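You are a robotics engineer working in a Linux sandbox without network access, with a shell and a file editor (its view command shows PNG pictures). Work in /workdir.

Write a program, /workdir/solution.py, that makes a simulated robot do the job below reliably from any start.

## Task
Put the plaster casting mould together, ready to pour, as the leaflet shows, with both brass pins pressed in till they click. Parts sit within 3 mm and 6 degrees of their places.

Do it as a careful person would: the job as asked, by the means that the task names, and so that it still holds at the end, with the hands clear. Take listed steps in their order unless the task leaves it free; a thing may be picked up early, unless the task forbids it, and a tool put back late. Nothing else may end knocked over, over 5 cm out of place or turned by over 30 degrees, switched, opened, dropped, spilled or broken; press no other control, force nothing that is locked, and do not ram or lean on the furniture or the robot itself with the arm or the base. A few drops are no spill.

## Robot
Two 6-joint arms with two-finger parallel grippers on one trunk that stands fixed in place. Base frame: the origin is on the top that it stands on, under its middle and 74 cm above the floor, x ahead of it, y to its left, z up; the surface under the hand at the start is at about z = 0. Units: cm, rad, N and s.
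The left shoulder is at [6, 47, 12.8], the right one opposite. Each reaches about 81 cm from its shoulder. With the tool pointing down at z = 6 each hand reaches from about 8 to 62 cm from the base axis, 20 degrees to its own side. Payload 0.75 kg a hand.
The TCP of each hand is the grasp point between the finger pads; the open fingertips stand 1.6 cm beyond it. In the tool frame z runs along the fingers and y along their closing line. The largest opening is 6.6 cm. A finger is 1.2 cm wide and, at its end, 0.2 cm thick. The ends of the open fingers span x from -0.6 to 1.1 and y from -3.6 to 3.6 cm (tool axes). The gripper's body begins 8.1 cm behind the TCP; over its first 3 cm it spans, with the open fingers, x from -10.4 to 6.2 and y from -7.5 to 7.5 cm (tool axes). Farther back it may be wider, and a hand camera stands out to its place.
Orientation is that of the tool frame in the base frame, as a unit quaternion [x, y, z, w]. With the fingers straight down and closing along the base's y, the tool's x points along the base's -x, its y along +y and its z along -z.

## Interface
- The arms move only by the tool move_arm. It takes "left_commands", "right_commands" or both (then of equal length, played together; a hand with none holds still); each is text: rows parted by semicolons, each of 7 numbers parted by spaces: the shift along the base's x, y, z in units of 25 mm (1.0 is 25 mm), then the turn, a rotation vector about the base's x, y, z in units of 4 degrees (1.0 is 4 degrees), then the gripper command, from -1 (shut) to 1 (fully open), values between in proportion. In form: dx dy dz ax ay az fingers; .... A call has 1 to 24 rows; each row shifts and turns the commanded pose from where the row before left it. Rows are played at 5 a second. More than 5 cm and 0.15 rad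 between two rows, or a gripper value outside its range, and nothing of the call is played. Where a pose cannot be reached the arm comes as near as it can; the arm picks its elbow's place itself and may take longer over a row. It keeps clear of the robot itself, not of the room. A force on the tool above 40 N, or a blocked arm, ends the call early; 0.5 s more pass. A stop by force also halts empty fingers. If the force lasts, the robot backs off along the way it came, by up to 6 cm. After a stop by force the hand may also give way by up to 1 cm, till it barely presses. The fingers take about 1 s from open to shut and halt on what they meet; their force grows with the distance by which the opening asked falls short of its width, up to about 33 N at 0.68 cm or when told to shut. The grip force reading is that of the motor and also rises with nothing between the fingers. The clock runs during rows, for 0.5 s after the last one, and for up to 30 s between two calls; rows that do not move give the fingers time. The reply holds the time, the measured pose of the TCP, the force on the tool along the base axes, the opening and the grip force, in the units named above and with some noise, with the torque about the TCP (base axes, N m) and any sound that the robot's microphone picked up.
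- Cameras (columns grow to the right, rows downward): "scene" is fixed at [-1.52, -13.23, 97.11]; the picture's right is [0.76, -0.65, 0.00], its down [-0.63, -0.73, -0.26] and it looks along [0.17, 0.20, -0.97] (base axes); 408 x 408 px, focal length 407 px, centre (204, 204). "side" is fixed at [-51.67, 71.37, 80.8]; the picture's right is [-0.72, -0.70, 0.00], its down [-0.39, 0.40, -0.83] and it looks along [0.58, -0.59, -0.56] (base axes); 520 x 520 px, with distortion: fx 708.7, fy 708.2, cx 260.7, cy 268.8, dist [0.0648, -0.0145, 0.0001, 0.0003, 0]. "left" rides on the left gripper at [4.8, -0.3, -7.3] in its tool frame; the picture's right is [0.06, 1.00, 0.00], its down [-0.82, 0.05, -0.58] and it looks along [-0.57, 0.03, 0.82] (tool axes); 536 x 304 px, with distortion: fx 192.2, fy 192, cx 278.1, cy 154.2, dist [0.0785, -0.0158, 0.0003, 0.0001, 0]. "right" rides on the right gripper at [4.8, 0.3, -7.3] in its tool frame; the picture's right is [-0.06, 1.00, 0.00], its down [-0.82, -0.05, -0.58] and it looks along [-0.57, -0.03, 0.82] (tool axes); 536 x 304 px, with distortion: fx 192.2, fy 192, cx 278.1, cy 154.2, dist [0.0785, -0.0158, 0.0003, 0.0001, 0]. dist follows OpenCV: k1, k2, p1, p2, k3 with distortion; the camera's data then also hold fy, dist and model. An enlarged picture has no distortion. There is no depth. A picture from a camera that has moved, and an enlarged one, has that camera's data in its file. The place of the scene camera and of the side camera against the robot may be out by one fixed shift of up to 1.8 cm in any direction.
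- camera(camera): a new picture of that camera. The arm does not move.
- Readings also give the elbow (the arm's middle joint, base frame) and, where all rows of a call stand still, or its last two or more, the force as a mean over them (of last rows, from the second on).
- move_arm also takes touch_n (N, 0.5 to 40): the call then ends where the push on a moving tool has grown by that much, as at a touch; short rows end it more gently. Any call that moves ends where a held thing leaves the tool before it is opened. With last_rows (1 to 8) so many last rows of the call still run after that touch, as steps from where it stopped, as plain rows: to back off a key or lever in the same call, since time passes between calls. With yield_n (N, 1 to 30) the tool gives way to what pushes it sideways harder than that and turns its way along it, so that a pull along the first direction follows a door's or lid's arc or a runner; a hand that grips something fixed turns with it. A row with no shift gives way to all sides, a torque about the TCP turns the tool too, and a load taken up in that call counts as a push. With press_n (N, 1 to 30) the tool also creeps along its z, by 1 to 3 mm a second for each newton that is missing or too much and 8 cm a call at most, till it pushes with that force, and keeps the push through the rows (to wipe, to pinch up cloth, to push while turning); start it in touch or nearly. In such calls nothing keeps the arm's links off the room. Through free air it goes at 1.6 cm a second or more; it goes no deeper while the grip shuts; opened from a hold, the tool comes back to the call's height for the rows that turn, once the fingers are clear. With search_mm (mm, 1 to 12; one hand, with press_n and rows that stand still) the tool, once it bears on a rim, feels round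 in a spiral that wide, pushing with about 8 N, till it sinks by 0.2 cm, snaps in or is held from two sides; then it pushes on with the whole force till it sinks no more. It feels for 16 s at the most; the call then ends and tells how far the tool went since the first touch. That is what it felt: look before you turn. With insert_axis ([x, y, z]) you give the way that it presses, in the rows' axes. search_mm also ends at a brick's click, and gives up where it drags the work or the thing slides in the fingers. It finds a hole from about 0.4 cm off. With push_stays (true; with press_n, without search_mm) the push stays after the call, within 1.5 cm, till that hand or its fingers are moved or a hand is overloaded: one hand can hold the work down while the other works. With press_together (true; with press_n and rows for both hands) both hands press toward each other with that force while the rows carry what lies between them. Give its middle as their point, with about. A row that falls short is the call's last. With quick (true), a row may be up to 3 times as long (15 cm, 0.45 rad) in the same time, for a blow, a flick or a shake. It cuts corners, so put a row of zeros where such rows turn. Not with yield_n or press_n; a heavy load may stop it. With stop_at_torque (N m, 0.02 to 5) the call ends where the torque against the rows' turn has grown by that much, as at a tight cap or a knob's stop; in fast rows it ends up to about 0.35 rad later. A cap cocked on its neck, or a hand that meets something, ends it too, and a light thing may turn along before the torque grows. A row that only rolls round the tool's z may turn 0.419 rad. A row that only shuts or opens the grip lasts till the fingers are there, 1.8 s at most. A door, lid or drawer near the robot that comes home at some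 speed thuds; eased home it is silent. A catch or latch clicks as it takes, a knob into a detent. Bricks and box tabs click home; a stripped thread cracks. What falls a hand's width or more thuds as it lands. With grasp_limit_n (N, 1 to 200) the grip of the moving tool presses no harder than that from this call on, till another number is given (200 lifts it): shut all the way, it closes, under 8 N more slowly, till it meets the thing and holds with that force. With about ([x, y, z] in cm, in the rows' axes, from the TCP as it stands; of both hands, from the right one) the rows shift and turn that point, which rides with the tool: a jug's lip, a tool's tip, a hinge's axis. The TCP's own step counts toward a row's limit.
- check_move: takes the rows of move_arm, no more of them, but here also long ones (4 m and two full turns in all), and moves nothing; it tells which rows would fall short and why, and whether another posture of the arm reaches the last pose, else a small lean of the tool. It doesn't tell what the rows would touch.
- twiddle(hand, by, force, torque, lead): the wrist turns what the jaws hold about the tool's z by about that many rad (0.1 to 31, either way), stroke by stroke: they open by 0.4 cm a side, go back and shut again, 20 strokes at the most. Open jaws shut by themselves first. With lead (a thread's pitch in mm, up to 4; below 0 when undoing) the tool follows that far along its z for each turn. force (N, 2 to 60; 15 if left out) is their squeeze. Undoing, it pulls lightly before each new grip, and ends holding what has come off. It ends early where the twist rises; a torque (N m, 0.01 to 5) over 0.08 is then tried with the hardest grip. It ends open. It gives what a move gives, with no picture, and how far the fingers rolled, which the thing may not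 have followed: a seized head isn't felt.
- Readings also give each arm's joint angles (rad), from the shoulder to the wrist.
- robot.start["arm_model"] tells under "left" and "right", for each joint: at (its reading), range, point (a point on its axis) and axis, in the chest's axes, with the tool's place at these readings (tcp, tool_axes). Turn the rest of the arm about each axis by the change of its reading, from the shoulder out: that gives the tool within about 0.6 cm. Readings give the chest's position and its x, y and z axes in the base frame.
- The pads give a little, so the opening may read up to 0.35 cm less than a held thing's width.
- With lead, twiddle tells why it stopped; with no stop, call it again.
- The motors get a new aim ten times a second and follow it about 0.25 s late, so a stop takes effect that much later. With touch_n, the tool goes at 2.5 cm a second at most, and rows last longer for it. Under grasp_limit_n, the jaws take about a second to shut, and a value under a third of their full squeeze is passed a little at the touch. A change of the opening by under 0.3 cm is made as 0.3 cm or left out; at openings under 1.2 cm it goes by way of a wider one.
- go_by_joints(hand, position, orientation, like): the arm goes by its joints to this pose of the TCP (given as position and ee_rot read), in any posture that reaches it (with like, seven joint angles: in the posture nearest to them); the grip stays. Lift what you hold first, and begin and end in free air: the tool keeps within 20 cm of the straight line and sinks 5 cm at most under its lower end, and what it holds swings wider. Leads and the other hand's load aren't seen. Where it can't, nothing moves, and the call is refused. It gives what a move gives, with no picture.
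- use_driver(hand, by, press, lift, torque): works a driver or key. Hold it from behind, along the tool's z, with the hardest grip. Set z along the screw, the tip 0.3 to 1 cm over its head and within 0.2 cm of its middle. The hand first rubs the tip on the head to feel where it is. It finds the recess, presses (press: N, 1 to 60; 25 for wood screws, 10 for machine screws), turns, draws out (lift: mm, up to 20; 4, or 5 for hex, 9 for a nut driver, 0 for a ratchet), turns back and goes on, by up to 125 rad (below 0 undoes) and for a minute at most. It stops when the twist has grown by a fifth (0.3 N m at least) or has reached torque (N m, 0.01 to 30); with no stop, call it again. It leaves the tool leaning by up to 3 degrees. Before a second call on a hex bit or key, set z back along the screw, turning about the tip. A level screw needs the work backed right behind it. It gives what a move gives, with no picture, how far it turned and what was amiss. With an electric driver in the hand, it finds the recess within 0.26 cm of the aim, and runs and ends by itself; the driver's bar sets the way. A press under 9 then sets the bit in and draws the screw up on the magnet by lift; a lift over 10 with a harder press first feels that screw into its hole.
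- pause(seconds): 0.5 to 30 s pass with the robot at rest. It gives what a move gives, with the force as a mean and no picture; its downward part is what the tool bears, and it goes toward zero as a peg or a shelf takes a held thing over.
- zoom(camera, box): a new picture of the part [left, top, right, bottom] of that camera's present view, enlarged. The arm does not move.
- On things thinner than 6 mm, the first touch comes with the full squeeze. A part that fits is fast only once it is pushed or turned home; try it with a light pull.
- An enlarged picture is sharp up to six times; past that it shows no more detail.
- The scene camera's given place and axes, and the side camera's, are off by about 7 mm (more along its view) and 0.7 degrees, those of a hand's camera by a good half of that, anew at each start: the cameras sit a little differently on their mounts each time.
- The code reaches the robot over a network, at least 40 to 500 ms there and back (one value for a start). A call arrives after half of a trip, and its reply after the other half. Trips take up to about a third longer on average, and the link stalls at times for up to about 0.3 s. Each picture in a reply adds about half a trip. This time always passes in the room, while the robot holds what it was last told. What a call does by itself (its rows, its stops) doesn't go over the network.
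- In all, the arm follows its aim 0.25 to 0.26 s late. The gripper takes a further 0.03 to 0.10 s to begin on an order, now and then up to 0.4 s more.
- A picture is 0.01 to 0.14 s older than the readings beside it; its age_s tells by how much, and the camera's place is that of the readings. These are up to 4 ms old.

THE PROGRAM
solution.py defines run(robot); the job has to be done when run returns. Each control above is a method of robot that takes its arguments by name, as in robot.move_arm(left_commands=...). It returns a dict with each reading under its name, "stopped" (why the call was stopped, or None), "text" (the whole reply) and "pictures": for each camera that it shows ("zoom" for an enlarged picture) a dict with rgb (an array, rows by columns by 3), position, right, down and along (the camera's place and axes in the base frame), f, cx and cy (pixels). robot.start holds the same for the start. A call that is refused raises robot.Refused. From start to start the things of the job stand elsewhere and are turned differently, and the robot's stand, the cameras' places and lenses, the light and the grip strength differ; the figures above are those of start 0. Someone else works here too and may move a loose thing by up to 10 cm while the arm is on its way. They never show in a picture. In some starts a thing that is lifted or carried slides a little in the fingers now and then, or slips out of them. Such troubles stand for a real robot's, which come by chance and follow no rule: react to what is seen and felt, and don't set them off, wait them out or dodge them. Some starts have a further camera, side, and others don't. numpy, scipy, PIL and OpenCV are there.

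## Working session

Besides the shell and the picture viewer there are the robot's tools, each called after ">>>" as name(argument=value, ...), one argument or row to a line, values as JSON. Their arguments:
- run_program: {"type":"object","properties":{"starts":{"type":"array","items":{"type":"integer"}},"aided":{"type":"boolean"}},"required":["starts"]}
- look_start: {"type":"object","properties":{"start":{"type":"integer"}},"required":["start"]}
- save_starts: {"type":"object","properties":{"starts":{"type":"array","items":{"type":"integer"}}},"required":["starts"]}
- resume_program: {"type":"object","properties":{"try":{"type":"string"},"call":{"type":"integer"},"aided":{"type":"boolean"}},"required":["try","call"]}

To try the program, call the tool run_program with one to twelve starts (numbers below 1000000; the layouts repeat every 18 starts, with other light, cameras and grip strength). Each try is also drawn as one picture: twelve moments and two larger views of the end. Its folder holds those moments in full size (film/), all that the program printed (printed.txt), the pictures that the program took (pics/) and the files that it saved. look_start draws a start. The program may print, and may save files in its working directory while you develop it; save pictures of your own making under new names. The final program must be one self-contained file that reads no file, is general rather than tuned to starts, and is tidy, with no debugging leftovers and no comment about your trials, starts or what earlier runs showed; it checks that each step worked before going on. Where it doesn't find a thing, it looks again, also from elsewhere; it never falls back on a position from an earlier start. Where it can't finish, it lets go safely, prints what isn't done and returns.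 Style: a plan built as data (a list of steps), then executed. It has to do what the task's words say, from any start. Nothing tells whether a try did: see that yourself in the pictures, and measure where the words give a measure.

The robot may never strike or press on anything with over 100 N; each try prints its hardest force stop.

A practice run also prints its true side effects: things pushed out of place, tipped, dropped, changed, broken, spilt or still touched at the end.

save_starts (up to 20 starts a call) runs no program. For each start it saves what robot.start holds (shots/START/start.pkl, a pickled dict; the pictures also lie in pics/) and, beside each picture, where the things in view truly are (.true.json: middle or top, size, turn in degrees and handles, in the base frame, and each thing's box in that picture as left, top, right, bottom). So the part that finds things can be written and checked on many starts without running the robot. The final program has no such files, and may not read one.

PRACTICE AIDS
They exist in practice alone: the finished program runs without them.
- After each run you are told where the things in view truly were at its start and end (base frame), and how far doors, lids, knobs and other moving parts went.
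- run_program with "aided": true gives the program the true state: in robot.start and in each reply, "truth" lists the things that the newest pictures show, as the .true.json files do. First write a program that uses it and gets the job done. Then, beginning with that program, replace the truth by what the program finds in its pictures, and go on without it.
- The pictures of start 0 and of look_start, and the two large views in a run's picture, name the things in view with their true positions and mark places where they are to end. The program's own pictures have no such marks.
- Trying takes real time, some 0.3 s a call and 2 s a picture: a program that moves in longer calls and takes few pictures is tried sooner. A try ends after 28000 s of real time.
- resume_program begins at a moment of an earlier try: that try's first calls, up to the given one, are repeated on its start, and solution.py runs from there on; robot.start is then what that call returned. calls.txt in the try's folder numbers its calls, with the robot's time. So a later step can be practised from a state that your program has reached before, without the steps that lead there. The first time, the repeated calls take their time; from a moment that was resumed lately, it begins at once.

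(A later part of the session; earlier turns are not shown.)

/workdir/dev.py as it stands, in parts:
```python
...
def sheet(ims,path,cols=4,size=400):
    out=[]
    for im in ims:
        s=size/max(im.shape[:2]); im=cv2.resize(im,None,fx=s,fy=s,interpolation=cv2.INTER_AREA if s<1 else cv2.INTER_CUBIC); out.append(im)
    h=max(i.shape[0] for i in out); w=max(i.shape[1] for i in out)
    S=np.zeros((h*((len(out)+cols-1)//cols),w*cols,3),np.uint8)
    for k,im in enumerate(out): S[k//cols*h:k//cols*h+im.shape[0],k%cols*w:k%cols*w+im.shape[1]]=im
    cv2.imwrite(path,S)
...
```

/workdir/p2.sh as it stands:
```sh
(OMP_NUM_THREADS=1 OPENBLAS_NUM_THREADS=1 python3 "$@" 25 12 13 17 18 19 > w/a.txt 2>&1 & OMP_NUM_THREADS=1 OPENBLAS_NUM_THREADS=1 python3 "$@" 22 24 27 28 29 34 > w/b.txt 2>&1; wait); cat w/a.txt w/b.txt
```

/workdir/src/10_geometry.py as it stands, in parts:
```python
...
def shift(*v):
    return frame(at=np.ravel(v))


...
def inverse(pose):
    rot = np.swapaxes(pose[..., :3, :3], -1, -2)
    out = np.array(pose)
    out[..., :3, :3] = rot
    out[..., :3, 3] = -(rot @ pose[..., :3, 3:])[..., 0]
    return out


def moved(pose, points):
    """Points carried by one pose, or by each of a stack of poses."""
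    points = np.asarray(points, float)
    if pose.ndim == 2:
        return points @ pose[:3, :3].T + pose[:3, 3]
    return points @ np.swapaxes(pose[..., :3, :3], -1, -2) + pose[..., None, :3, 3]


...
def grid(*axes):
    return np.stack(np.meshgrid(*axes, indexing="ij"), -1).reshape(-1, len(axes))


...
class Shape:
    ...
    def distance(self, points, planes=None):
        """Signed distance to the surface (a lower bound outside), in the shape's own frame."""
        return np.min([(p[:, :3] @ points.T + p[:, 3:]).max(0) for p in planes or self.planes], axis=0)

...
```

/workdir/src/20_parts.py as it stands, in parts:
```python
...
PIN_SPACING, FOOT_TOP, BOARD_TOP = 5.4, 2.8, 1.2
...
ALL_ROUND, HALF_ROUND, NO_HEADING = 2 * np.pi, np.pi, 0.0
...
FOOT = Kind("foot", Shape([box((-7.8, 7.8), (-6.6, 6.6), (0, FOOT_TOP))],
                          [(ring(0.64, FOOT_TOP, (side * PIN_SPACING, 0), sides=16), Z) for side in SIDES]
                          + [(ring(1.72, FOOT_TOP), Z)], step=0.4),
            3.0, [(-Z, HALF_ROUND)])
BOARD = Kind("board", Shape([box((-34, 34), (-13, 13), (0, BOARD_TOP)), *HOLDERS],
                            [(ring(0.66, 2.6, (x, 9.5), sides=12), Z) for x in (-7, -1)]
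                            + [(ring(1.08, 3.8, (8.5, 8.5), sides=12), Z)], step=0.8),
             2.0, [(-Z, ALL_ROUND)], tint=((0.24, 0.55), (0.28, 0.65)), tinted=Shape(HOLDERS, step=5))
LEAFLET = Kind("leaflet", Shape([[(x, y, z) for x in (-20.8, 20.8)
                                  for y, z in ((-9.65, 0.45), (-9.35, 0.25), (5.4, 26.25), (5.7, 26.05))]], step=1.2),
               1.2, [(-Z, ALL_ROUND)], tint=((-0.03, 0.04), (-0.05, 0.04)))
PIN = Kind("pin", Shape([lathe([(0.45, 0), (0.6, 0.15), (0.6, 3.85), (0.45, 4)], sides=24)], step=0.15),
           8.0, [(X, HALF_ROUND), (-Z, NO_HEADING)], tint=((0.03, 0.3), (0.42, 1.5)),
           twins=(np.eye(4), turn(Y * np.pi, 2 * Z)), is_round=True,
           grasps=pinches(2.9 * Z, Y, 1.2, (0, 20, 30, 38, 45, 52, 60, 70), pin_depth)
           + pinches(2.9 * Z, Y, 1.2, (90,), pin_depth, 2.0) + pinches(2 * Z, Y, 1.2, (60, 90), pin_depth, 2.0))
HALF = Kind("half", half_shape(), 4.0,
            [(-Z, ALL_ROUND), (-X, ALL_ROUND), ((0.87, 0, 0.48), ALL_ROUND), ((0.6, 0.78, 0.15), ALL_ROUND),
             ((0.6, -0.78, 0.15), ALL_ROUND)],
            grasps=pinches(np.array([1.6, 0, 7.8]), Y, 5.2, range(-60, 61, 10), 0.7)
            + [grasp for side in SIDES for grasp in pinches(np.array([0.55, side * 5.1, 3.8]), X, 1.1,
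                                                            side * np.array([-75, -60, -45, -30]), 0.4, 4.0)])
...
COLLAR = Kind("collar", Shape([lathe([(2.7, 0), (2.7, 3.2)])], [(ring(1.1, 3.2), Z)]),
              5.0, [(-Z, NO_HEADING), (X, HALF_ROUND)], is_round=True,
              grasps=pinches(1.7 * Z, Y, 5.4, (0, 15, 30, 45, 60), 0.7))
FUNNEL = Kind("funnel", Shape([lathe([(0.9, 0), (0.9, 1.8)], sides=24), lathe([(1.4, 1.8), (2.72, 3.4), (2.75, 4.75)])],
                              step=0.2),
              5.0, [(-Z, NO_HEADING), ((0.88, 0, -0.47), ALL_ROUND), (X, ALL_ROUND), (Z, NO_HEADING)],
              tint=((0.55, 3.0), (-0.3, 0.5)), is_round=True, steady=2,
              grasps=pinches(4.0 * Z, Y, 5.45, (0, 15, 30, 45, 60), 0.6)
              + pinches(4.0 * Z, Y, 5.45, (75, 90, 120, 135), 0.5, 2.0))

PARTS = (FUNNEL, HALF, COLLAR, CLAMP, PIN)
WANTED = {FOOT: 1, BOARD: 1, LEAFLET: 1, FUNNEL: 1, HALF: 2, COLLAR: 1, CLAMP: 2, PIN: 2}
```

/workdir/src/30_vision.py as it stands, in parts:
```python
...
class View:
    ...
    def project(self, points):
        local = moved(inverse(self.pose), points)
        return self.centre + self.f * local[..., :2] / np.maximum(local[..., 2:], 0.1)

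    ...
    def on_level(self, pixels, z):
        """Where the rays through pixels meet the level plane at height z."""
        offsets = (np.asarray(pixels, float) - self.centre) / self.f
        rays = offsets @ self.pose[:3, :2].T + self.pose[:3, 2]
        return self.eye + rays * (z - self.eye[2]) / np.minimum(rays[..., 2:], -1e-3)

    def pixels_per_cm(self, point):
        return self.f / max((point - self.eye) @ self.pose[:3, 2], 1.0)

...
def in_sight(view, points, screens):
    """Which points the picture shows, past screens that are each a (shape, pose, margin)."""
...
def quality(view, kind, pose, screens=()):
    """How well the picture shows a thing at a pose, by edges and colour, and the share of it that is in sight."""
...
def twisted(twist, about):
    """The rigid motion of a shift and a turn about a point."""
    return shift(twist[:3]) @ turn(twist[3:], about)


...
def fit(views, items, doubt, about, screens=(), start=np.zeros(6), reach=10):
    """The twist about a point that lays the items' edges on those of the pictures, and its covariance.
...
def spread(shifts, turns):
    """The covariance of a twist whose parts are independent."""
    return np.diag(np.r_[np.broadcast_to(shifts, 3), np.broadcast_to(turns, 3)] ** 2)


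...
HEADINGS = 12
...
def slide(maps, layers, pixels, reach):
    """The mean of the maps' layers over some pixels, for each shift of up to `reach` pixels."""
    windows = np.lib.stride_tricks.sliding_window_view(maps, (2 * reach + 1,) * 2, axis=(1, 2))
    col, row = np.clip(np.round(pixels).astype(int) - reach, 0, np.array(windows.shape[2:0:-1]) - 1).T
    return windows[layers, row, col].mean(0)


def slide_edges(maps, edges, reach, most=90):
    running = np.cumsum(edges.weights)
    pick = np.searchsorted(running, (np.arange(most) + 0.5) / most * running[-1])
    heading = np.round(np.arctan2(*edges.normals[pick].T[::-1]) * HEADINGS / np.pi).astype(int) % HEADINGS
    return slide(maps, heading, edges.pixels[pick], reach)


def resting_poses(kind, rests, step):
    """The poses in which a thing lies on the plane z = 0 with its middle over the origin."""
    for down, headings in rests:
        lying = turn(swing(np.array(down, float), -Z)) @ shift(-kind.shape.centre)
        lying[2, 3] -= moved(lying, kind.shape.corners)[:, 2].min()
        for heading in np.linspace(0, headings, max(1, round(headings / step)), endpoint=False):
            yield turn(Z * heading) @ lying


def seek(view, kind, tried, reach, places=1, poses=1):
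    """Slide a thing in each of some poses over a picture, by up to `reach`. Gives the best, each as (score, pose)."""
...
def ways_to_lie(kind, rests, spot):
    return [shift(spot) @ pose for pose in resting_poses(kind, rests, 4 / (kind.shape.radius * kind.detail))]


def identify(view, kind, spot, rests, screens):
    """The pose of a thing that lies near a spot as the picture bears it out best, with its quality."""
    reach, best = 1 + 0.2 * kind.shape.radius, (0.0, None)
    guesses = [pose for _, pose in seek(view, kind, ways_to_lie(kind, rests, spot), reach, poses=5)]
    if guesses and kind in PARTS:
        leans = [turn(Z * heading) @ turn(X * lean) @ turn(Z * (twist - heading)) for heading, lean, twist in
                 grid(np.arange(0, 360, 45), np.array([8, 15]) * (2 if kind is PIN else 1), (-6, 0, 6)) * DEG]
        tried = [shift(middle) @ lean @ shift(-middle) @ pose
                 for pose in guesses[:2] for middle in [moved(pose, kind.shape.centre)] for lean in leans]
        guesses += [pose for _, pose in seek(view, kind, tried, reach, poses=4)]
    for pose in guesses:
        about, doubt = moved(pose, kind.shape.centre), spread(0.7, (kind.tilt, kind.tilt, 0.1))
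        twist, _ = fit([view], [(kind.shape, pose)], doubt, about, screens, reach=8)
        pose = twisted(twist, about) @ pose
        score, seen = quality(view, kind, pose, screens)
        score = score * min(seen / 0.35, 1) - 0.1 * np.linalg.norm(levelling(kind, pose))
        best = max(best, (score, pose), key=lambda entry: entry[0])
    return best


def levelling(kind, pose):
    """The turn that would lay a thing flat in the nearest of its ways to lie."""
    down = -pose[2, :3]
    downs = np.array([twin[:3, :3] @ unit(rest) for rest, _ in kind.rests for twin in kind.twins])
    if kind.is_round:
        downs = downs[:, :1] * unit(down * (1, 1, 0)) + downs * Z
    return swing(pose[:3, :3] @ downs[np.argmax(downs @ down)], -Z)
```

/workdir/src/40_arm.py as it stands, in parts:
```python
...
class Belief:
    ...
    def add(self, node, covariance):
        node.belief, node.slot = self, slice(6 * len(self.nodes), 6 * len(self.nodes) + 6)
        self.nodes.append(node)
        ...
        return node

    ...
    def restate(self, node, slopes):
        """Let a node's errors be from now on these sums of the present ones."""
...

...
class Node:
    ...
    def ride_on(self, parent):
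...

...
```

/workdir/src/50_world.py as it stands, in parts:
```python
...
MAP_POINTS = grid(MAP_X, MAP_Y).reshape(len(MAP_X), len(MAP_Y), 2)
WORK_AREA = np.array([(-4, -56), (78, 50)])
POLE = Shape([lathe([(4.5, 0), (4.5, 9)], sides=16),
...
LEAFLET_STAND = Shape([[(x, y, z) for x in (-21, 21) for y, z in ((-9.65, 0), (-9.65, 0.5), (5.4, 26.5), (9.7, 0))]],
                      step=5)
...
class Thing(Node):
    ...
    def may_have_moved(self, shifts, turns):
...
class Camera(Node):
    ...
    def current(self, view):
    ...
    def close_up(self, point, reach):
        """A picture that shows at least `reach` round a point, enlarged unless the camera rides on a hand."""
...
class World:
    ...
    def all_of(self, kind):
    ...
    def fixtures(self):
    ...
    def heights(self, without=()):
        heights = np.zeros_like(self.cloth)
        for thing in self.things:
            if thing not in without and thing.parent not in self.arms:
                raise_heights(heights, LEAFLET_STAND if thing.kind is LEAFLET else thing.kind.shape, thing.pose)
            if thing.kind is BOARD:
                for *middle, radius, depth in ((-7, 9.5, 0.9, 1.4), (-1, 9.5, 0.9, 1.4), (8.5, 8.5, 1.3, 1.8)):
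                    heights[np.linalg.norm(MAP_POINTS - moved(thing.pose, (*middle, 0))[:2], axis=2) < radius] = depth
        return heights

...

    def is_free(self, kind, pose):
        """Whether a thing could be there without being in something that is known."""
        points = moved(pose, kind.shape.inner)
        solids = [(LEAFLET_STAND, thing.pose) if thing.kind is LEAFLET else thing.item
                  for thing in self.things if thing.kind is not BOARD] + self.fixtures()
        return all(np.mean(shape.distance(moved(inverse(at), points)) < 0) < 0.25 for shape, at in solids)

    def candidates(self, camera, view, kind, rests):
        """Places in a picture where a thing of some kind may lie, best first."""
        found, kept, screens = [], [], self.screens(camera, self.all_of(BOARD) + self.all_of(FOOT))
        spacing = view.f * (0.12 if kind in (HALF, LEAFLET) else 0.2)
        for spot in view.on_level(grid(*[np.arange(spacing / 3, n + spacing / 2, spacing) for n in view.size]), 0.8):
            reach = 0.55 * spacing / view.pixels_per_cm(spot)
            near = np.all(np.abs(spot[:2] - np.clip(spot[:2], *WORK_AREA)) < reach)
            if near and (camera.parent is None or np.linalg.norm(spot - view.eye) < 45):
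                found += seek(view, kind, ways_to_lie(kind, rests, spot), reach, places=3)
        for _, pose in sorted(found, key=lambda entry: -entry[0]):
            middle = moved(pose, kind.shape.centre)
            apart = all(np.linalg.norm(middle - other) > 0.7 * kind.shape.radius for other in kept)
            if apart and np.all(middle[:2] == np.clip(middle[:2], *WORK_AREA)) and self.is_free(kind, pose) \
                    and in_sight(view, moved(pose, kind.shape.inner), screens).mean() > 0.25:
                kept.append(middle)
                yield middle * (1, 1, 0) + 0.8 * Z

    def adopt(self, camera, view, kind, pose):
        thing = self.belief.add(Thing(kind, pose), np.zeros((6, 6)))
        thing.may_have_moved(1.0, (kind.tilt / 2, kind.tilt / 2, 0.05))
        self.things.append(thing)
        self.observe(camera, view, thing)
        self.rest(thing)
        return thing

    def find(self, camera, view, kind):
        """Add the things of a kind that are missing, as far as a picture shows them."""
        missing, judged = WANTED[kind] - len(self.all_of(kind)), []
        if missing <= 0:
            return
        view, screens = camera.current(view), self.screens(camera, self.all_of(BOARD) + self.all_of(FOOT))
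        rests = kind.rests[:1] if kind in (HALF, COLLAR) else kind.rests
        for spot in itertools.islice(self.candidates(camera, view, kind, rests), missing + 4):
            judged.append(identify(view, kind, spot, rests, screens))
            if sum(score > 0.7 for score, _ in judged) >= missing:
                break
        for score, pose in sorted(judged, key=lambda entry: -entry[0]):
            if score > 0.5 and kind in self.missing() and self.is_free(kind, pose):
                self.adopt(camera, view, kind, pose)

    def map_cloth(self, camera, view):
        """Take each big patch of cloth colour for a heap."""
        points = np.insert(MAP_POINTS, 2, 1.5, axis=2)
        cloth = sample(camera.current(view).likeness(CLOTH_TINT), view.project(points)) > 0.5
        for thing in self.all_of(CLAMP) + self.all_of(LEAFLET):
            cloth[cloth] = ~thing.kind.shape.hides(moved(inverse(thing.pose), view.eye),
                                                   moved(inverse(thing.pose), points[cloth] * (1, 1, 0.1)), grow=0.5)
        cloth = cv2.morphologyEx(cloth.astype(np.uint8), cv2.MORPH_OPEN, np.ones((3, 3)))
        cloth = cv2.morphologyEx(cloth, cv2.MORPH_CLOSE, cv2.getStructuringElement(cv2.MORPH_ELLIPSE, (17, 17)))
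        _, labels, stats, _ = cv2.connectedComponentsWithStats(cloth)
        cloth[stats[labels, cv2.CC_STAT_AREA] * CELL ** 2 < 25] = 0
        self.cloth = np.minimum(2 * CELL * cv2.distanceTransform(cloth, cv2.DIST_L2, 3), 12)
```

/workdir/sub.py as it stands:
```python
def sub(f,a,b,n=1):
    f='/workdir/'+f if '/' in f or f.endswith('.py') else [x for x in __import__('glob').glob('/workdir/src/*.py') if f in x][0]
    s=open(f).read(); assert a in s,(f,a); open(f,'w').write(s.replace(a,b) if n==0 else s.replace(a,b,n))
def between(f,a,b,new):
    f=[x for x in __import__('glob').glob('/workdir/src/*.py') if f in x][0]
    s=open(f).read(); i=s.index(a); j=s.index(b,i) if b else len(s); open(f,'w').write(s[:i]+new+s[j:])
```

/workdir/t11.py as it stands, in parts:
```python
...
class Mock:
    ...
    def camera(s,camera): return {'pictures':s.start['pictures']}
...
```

View /workdir/w/m0.png

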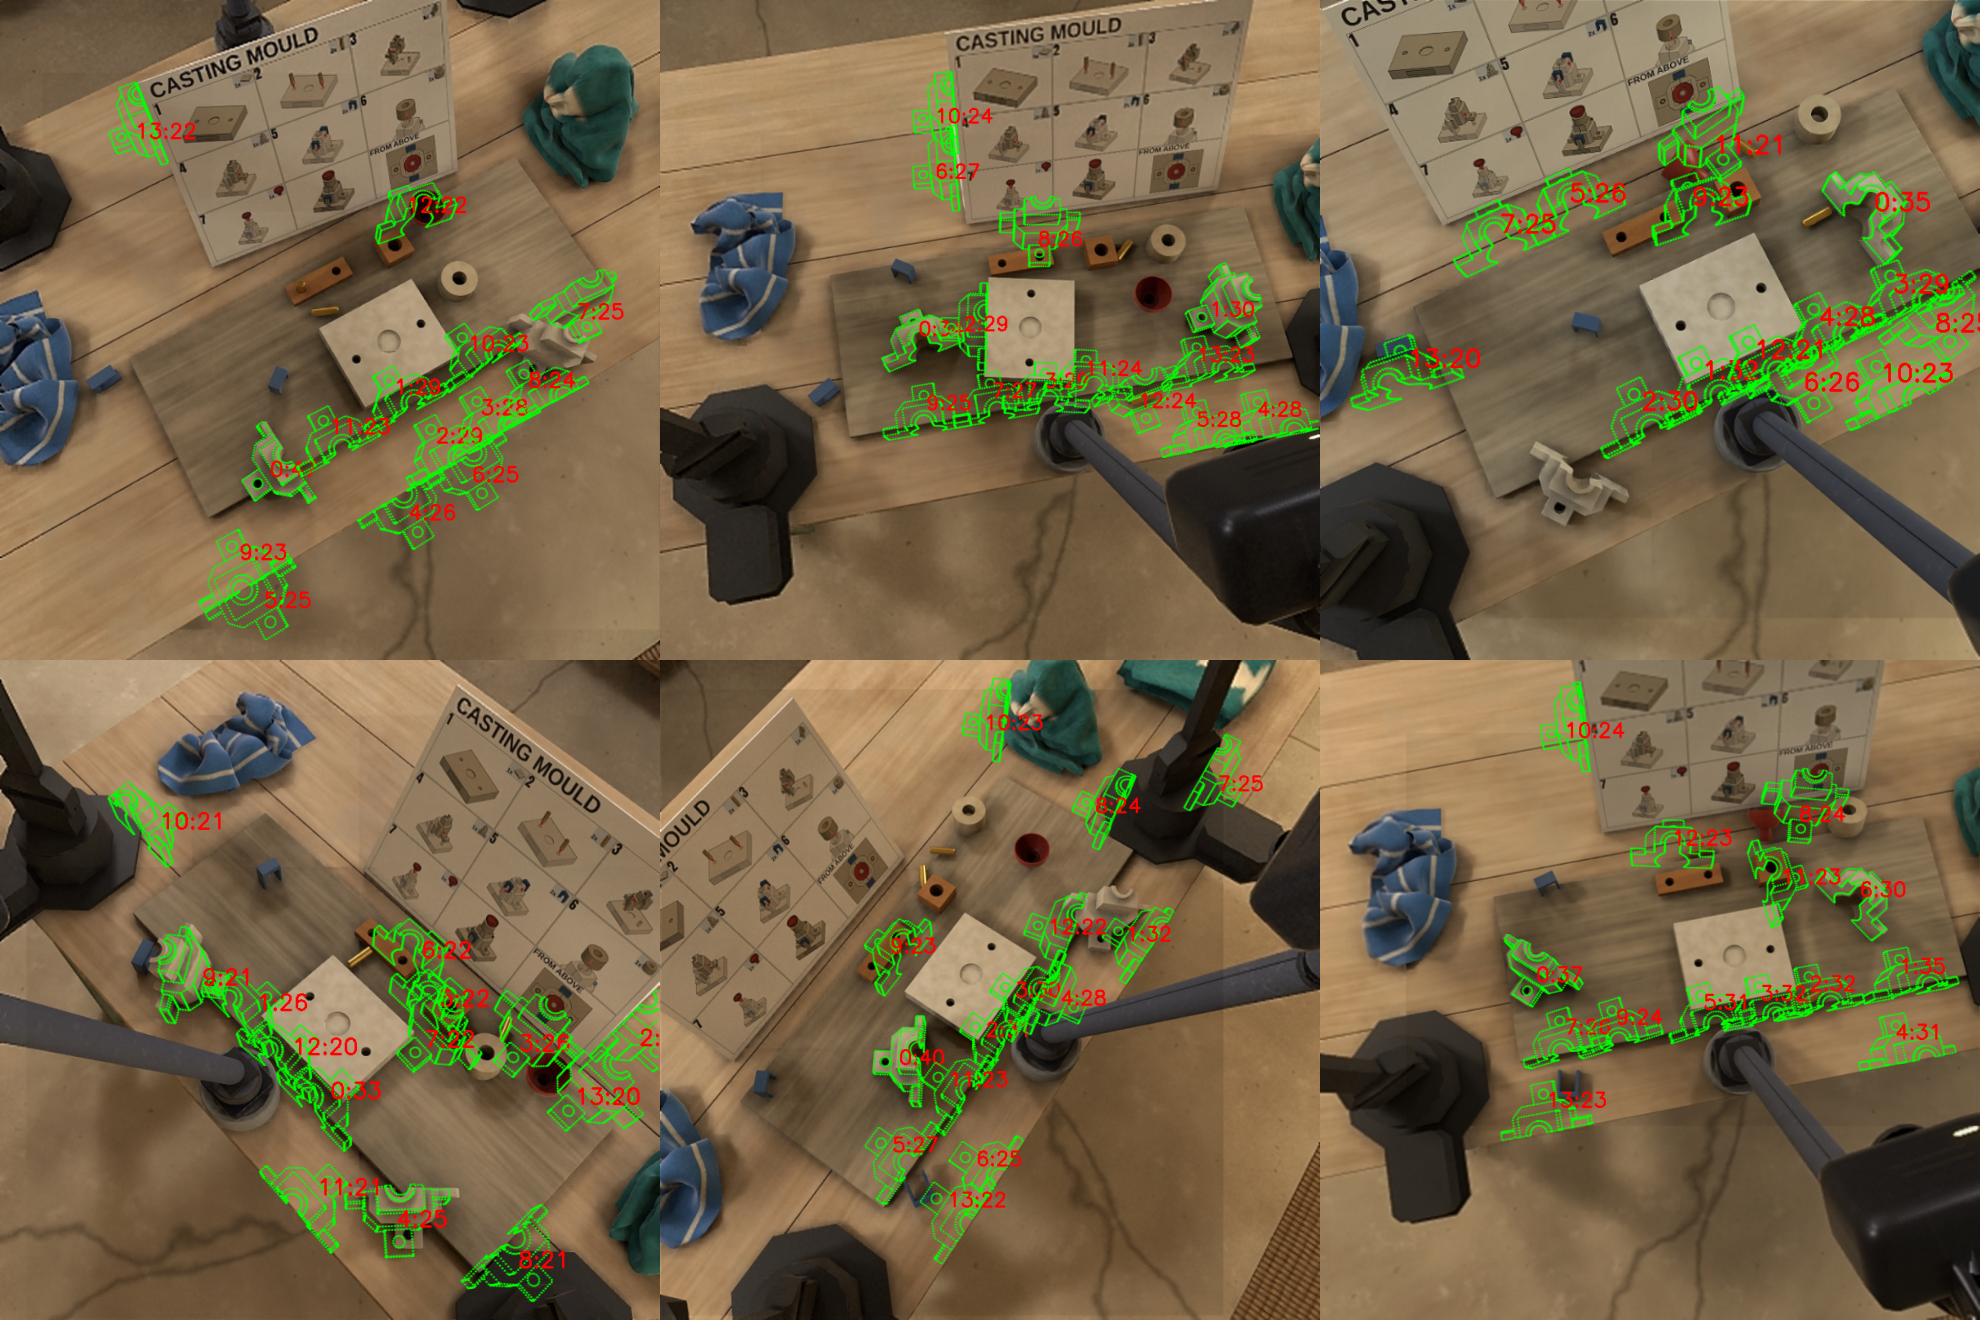

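```bash
cd /workdir; python3 - <<'E'
from sub import *
between('30_','def slide_edges','def resting_poses','''def slide_edges(maps, edges, reach, most=90):
    """How well edges match for each shift. Edges of all directions count nearly alike, however long they are."""
    headings = np.round(np.arctan2(*edges.normals.T[::-1]) * HEADINGS / np.pi).astype(int) % HEADINGS
    lengths = np.convolve(np.tile(np.bincount(headings, edges.weights, HEADINGS), 3), np.ones(3), "same")
    running = np.cumsum(edges.weights / (lengths[HEADINGS + headings] + 0.1 * edges.weights.sum()))
    pick = np.searchsorted(running, (np.arange(most) + 0.5) / most * running[-1])
    return slide(maps, headings[pick], edges.pixels[pick], reach)


''')
sub('30_',"- 0.1 * np.linalg.norm(levelling(kind, pose))","- 0.8 / kind.shape.radius ** 1.3 * np.linalg.norm(levelling(kind, pose))")
sub('50_',"rests = kind.rests[:1] if kind in (HALF, COLLAR) else kind.rests","rests = {HALF: [(-Z, ALL_ROUND), ((0.2, 0, -1), ALL_ROUND)], COLLAR: kind.rests[:1]}.get(kind, kind.rests)")
sub('50_',"missing + 4)","missing + 8)")
sub('50_',"if sum(score > 0.7 for score, _ in judged) >= missing:","if sum(score > (0.7 if kind.tint else 0.58) for score, _ in judged) >= missing:")
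E
sh p2.sh t11.py noside
```

```text
25 1 26s fo75 bo72 le80 fu94 ha68 ha12 ha17 ha53 ha17 ha20 ha21 ha30 ha22 ha15 co79 cl79 cl79 pi82 pi48 pi49 pi53 pi50 pi28 pi50 pi29 pi0 pi0 ['pin:5.1cm tilt 90/0']
12 1 29s fo89 bo65 bo29 bo13 bo22 bo24 bo18 bo16 bo16 bo26 le77 fu88 ha63 ha53 ha15 ha16 ha37 ha17 ha29 ha16 ha24 ha10 co83 cl82 cl78 pi79 pi66 pi79 ['funnel:0.4cm tilt 6/0']
13 1 20s fo85 bo72 le60 le47 le31 le32 le27 le31 le30 le12 le16 fu72 ha61 ha59 co80 cl90 cl82 pi74 pi68 pi74 ['collar:0.5cm tilt 15/0']
17 1 21s fo80 bo77 le59 le42 le33 le22 le35 le36 le22 le24 le25 fu75 ha65 ha20 ha64 co67 cl81 cl83 pi80 pi67 pi49 pi52 pi80 ['leaflet:1.4cm tilt 1/0', 'half:1.1cm tilt 11/11', 'pin:0.7cm tilt 87/127']
18 1 27s fo85 bo69 bo12 bo13 bo14 bo10 bo10 bo27 bo9 le80 fu78 ha59 ha60 co69 cl74 cl79 pi82 pi75 []
19 1 28s fo85 bo60 bo21 bo25 bo56 bo10 bo15 bo19 le78 fu86 ha24 ha32 ha71 ha11 ha22 ha22 ha31 ha13 ha20 ha21 co85 cl76 cl58 cl40 cl43 cl54 cl44 cl40 cl53 cl32 cl45 pi67 pi67 pi54 pi56 pi55 pi56 pi52 pi43 pi51 pi49 ['half:42.0cm tilt 14/10', 'funnel:0.3cm tilt 6/0', 'clamp:0.6cm tilt 2/90']
22 1 23s fo89 bo57 bo17 bo9 bo23 bo7 bo14 bo22 le78 fu88 ha65 ha62 co66 cl87 cl79 pi79 pi82 ['funnel:0.4cm tilt 7/0', 'clamp:0.3cm tilt 8/0']
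24 1 31s fo82 bo62 bo23 bo22 bo12 bo22 bo7 bo19 le66 le34 le33 le28 le16 le38 le37 le11 le33 fu89 ha63 ha59 co80 cl86 cl73 pi76 pi54 pi49 pi46 pi49 pi40 pi63 pi39 pi54 pi30 ['pin:1.7cm tilt 30/90']
27 1 35s fo78 bo67 bo20 bo9 bo17 bo6 bo14 bo14 le67 le40 le35 le30 le26 le31 le22 le23 le18 fu89 ha69 ha60 co75 cl75 cl83 pi76 pi75 ['funnel:0.4cm tilt 6/0']
28 1 30s fo77 bo73 le72 fu90 ha60 ha54 ha11 ha17 ha20 ha19 ha29 ha17 ha15 ha24 co59 cl88 cl74 pi78 pi61 pi51 pi52 pi50 pi36 pi43 pi47 pi60 pi47 ['clamp:0.6cm tilt 91/108']
29 1 24s fo73 bo75 le73 fu80 ha55 ha59 ha21 ha28 ha19 ha29 ha15 ha18 ha25 ha25 co77 cl85 cl78 pi81 pi69 pi53 pi81 []
34 1 23s fo78 bo71 le49 le58 le27 le32 le41 le22 le45 le26 le24 fu86 ha66 ha53 ha17 ha22 ha16 ha15 ha27 ha30 ha17 ha17 co82 cl78 cl78 pi76 pi72 ['funnel:0.2cm tilt 9/0']
```

```bash
cd /workdir; python3 - <<'E'
from sub import *
between('50_','    def is_free(self','    def adopt','''    def is_free(self, kind, pose):
        """Whether a thing could be there without being in something that is known."""
        points = moved(pose, kind.shape.inner)
        solids = [({LEAFLET: LEAFLET_STAND, BOARD: BOARD.tinted}.get(thing.kind, thing.kind.shape), thing.pose)
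                  for thing in self.things] + self.fixtures()
        return all(np.mean(shape.distance(moved(inverse(at), points)) < 0) < 0.25 for shape, at in solids)

    def ground_at(self, view, pixels):
        """Where the rays through pixels meet the foot, or else a level between the table's and the board's."""
        spots, tops = view.on_level(pixels, 0.8), view.on_level(pixels, BOARD_TOP + FOOT_TOP)
        for foot in self.all_of(FOOT) * len(self.all_of(BOARD)):
            on_foot = FOOT.shape.distance(moved(inverse(foot.pose), tops - Z)) < 0
            spots[on_foot] = tops[on_foot]
        return spots

    def candidates(self, camera, view, kind, rests):
        """Spots in a picture where a thing of some kind may lie, best first."""
        found, kept, screens = [], [], self.screens(camera, self.all_of(BOARD) + self.all_of(FOOT))
        spacing = view.f * (0.12 if kind in (HALF, LEAFLET) else 0.2)
        for spot in self.ground_at(view, grid(*[np.arange(spacing / 3, n + spacing / 2, spacing) for n in view.size])):
            reach = 0.55 * spacing / view.pixels_per_cm(spot)
            near = np.all(np.abs(spot[:2] - np.clip(spot[:2], *WORK_AREA)) < reach)
            if near and (camera.parent is None or np.linalg.norm(spot - view.eye) < 45):
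                found += seek(view, kind, ways_to_lie(kind, rests, spot), reach, places=3)
        for _, pose in sorted(found, key=lambda entry: -entry[0]):
            under = np.r_[moved(pose, kind.shape.centre)[:2], moved(pose, kind.shape.corners)[:, 2].min()]
            spot = self.ground_at(view, view.project(under[None]))[0]
            pose = shift(spot - under) @ pose
            apart = all(np.linalg.norm(spot - other) > 0.7 * kind.shape.radius for other in kept)
            if apart and np.all(spot[:2] == np.clip(spot[:2], *WORK_AREA)) and self.is_free(kind, pose) \\
                    and in_sight(view, moved(pose, kind.shape.inner), screens).mean() > 0.25:
                kept.append(spot)
                yield spot

''')
between('50_','    def find(self','    def map_cloth','''    def find_seated(self, camera, view, kind, poses):
        """Add things that a picture shows at any of some exact poses."""
        screens = self.screens(camera)
        for pose in poses:
            middle = moved(pose, kind.shape.centre)
            if kind in self.missing() and all(np.linalg.norm(thing.middle - middle) > 1.5 for thing in self.all_of(kind)):
                twist, _ = fit([view], [(kind.shape, pose)], spread(0.1, 0.03), middle, screens, reach=5)
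                pose = twisted(twist, middle) @ pose
                score, seen = quality(view, kind, pose, screens)
                if score > 0.55 and seen > 0.3:
                    self.adopt(camera, view, kind, pose, 0.2)

    def find(self, camera, view, kind):
        """Add the things of a kind that are missing, as far as a picture shows them."""
        view = camera.current(view)
        for board in self.all_of(BOARD):
            self.find_seated(camera, view, kind, [board.pose @ shift(seat[:3]) for seat in SEATS.get(kind, ())])
        missing, judged = WANTED[kind] - len(self.all_of(kind)), []
        screens = self.screens(camera, self.all_of(BOARD) + self.all_of(FOOT))
        rests = {HALF: [(-Z, ALL_ROUND), ((0.2, 0, -1), ALL_ROUND)], COLLAR: kind.rests[:1]}.get(kind, kind.rests)
        enough = 0.56 if kind.tint else 0.44
        for spot in itertools.islice(self.candidates(camera, view, kind, rests), missing and missing + 8):
            score, pose = identify(view, kind, spot, rests, screens)
            if 0.45 < score < 0.72 and view.pixels_per_cm(spot) < 2 * kind.detail and camera.parent is None:
                score, pose = identify(camera.close_up(spot, 2 * kind.shape.radius), kind, spot, rests, screens)
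            judged.append((score, pose))
            if sum(score > enough + 0.1 for score, _ in judged) >= missing:
                break
        for score, pose in sorted(judged, key=lambda entry: -entry[0]):
            if score > enough and kind in self.missing() and self.is_free(kind, pose):
                self.adopt(camera, view, kind, pose, 1.0)

''')
sub('50_','''    def adopt(self, camera, view, kind, pose):
        thing = self.belief.add(Thing(kind, pose), np.zeros((6, 6)))
        thing.may_have_moved(1.0, (kind.tilt / 2, kind.tilt / 2, 0.05))
''','''    def adopt(self, camera, view, kind, pose, doubt):
        thing = self.belief.add(Thing(kind, pose), np.zeros((6, 6)))
        thing.ride_on(camera)
        self.belief.restate(thing, np.zeros((6, len(self.belief.covariance))))
        thing.ride_on(None)
        thing.may_have_moved(doubt, (kind.tilt / 2, kind.tilt / 2, 0.05))
''')
sub('50_','''                for *middle, radius, depth in ((-7, 9.5, 0.9, 1.4), (-1, 9.5, 0.9, 1.4), (8.5, 8.5, 1.3, 1.8)):
                    heights[np.linalg.norm(MAP_POINTS - moved(thing.pose, (*middle, 0))[:2], axis=2) < radius] = depth
''','''                for *seat, radius in SEATS[PIN] + SEATS[FUNNEL]:
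                    heights[np.linalg.norm(MAP_POINTS - moved(thing.pose, seat)[:2], axis=2) < radius] = seat[2]
''')
sub('20_','''PARTS = (FUNNEL''','''SEATS = {PIN: [(-7, 9.5, 1.4, 0.9), (-1, 9.5, 1.4, 0.9)], FUNNEL: [(8.5, 8.5, 2.0, 1.3)]}
PARTS = (FUNNEL''')
E
python3 - <<'E'
import json
for n in (1,4,6,7,8,9,14,15,2):
    for t in json.load(open(f'/workdir/shots/{n}/pics/000_scene.true.json'))['things']:
        if t['name']=='slip funnel' or (t['name']=='locating pin' and t['tilt']<5): print(n,t['name'],t['centre'],t['foot_top_z'])
E
sh p2.sh t11.py noside
```

```text
1 slip funnel [29.2, -26.2, 3.6] [1.2, 6.0]
4 slip funnel [27.5, -11.0, 4.2] [1.8, 6.6]
6 slip funnel [39.3, -14.1, 3.6] [1.2, 6.0]
7 slip funnel [41.4, 9.0, 3.6] [1.2, 6.0]
7 locating pin [42.2, -13.2, 3.4] [1.4, 5.4]
8 slip funnel [29.1, -6.4, 3.6] [1.2, 6.0]
9 slip funnel [50.6, 12.4, 3.6] [1.2, 6.0]
14 slip funnel [50.8, 12.3, 3.6] [1.2, 6.0]
15 slip funnel [44.8, 7.0, 3.6] [1.2, 6.0]
2 slip funnel [18.5, -22.0, 3.6] [1.2, 6.0]
25 1 26s fo75 bo72 le80 fu93 ha68 ha53 ha13 ha18 ha17 ha20 ha17 ha28 ha15 ha14 co80 cl79 cl79 pi82 pi52 pi46 pi48 pi49 pi50 pi49 pi54 pi54 pi52 pi50 pi29 pi32 pi29 pi29 ['foot:1.0cm tilt 1/0', 'board:MISSING', 'half:1.2cm tilt 1/0', 'collar:1.2cm tilt 0/0', 'funnel:1.2cm tilt 4/0', 'clamp:1.2cm tilt 1/0', 'pin:1.2cm tilt 90/90', 'pin:5.4cm tilt 90/0']
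12 1 31s fo89 bo65 bo29 bo13 bo25 bo18 bo20 bo16 bo11 bo40 le77 fu88 ha63 ha53 ha18 ha14 ha17 ha24 ha13 ha19 ha13 ha27 co82 cl80 cl77 pi77 pi65 pi68 ['funnel:0.6cm tilt 6/0']
13 1 23s fo85 bo72 le60 le48 le31 le32 le26 le24 le34 le29 le25 fu71 fu73 ha58 ha61 co80 cl90 cl82 pi74 pi68 pi77 ['collar:0.5cm tilt 14/0']
17 1 21s fo80 bo77 le59 le40 le31 le21 le34 le41 le22 le22 le22 fu76 ha65 ha32 ha18 ha64 co67 co76 cl81 cl83 pi80 pi68 pi71 ['leaflet:1.4cm tilt 1/0', 'half:1.2cm tilt 11/11', 'clamp:1.0cm tilt 90/90']
18 1 23s fo85 bo69 le80 fu78 ha60 ha21 ha18 ha15 ha17 ha23 ha15 ha26 ha22 ha17 co69 co78 cl75 cl79 pi82 pi75 ['half:53.4cm tilt 1/10']
19 1 23s fo85 bo60 bo21 bo25 bo56 bo10 bo9 bo15 bo30 le78 fu87 ha24 ha71 ha21 ha13 ha15 ha16 ha24 ha22 ha22 ha24 co85 cl76 cl37 cl45 cl40 cl43 cl54 cl49 cl44 cl41 cl43 cl76 pi67 pi82 pi67 pi76 ['half:42.1cm tilt 14/10', 'funnel:0.3cm tilt 6/0', 'clamp:21.4cm tilt 0/90', 'pin:1.1cm tilt 89/90']
22 1 23s fo89 bo57 bo15 bo17 bo9 bo22 bo17 le78 ha65 ha62 co66 co78 cl87 cl79 pi79 pi50 pi47 pi51 pi46 pi0 pi78 ['funnel:0.2cm tilt 6/0', 'clamp:0.3cm tilt 8/0', 'pin:11.8cm tilt 90/90']
24 1 33s fo82 bo62 bo23 bo22 bo12 bo22 bo6 bo21 le66 fu88 ha63 ha59 co79 cl86 cl73 pi76 pi54 pi57 pi46 pi45 pi67 pi53 pi40 pi39 pi49 pi48 pi23 pi0 pi0 ['pin:30.0cm tilt 90/90']
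27 1 33s fo78 bo67 le67 fu89 ha69 ha60 co74 cl83 cl75 pi76 pi75 ['funnel:0.4cm tilt 6/0']
28 1 26s fo77 bo73 le72 fu90 ha60 ha54 ha14 ha23 ha20 ha17 ha16 ha19 ha29 ha19 co58 co70 cl87 cl74 pi78 pi61 pi60 pi49 pi45 pi52 pi50 pi47 pi46 pi42 pi47 pi44 pi41 pi50 pi51 pi49 pi53 ['clamp:0.7cm tilt 91/108']
29 1 19s fo73 bo73 le72 fu80 ha55 ha59 co77 cl84 cl78 pi81 pi67 pi86 []
34 1 20s fo78 bo71 le51 le58 le27 le33 le34 le42 le29 le38 le18 fu86 ha66 ha53 ha16 ha25 ha17 ha31 ha25 ha20 ha25 ha21 co82 cl77 cl78 pi77 pi72 pi73 ['funnel:0.2cm tilt 9/0']
```

```bash
cd /workdir; python3 - <<'E'
from sub import *
sub('20_','(8.5, 8.5, 2.0, 1.3)','(8.5, 8.5, 1.8, 1.3)')
sub('50_','np.array([(-4, -56), (78, 50)])','np.array([(-7, -56), (78, 50)])')
sub('50_',"return all(np.mean(shape.distance(moved(inverse(at), points)) < 0) < 0.25 for shape, at in solids)","""return kind not in PARTS or all(np.mean(shape.distance(moved(inverse(at), points)) < 0) < 0.25
                                        for shape, at in solids)""")
E
sh p2.sh t11.py noside >/dev/null; python3 - <<'E'
from dev import *
sheet([cv2.imread(f'w/det{n}.png') for n in (24,22,19,25)],'w/m0.png',2,950)
E
cat w/a.txt w/b.txt | cut -c1-400 | grep -E "^(24|22|19|25|18)"
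```

```text
25 1 17s fo74 bo72 le80 fu93 ha67 ha13 ha53 ha18 ha22 ha18 ha25 ha15 ha21 ha26 co80 cl80 cl80 pi81 pi27 pi0 pi0 pi32 pi0 pi27 pi0 pi0 pi0 ['clamp:0.4cm tilt 12/0', 'pin:5.2cm tilt 90/0']
18 1 15s fo85 bo69 le81 fu78 ha60 ha59 co69 co79 cl74 cl79 pi82 pi74 []
19 1 16s fo85 bo60 bo25 bo21 bo24 bo28 bo10 bo11 le78 fu87 ha30 ha71 ha25 ha13 ha21 ha20 ha20 ha20 ha23 ha13 co86 cl75 cl45 cl40 cl39 cl43 cl43 cl43 cl41 cl75 pi66 pi84 pi67 pi76 ['half:42.1cm tilt 14/10', 'funnel:0.3cm tilt 6/0', 'clamp:21.5cm tilt 0/90']
22 1 15s fo90 bo57 bo10 bo17 bo17 bo10 bo22 le78 ha64 ha63 co66 co78 cl87 cl80 pi79 pi49 pi47 pi0 pi50 pi45 pi79 ['funnel:0.3cm tilt 7/0', 'clamp:0.3cm tilt 8/0', 'pin:11.8cm tilt 90/90']
24 1 20s fo83 bo62 bo23 bo22 bo9 bo22 bo15 bo6 bo16 le67 fu88 ha64 ha59 co79 cl86 cl73 pi76 pi54 pi58 pi65 pi54 pi41 pi45 pi55 pi57 pi22 pi0 pi0 pi0 ['pin:30.0cm tilt 90/90']
```

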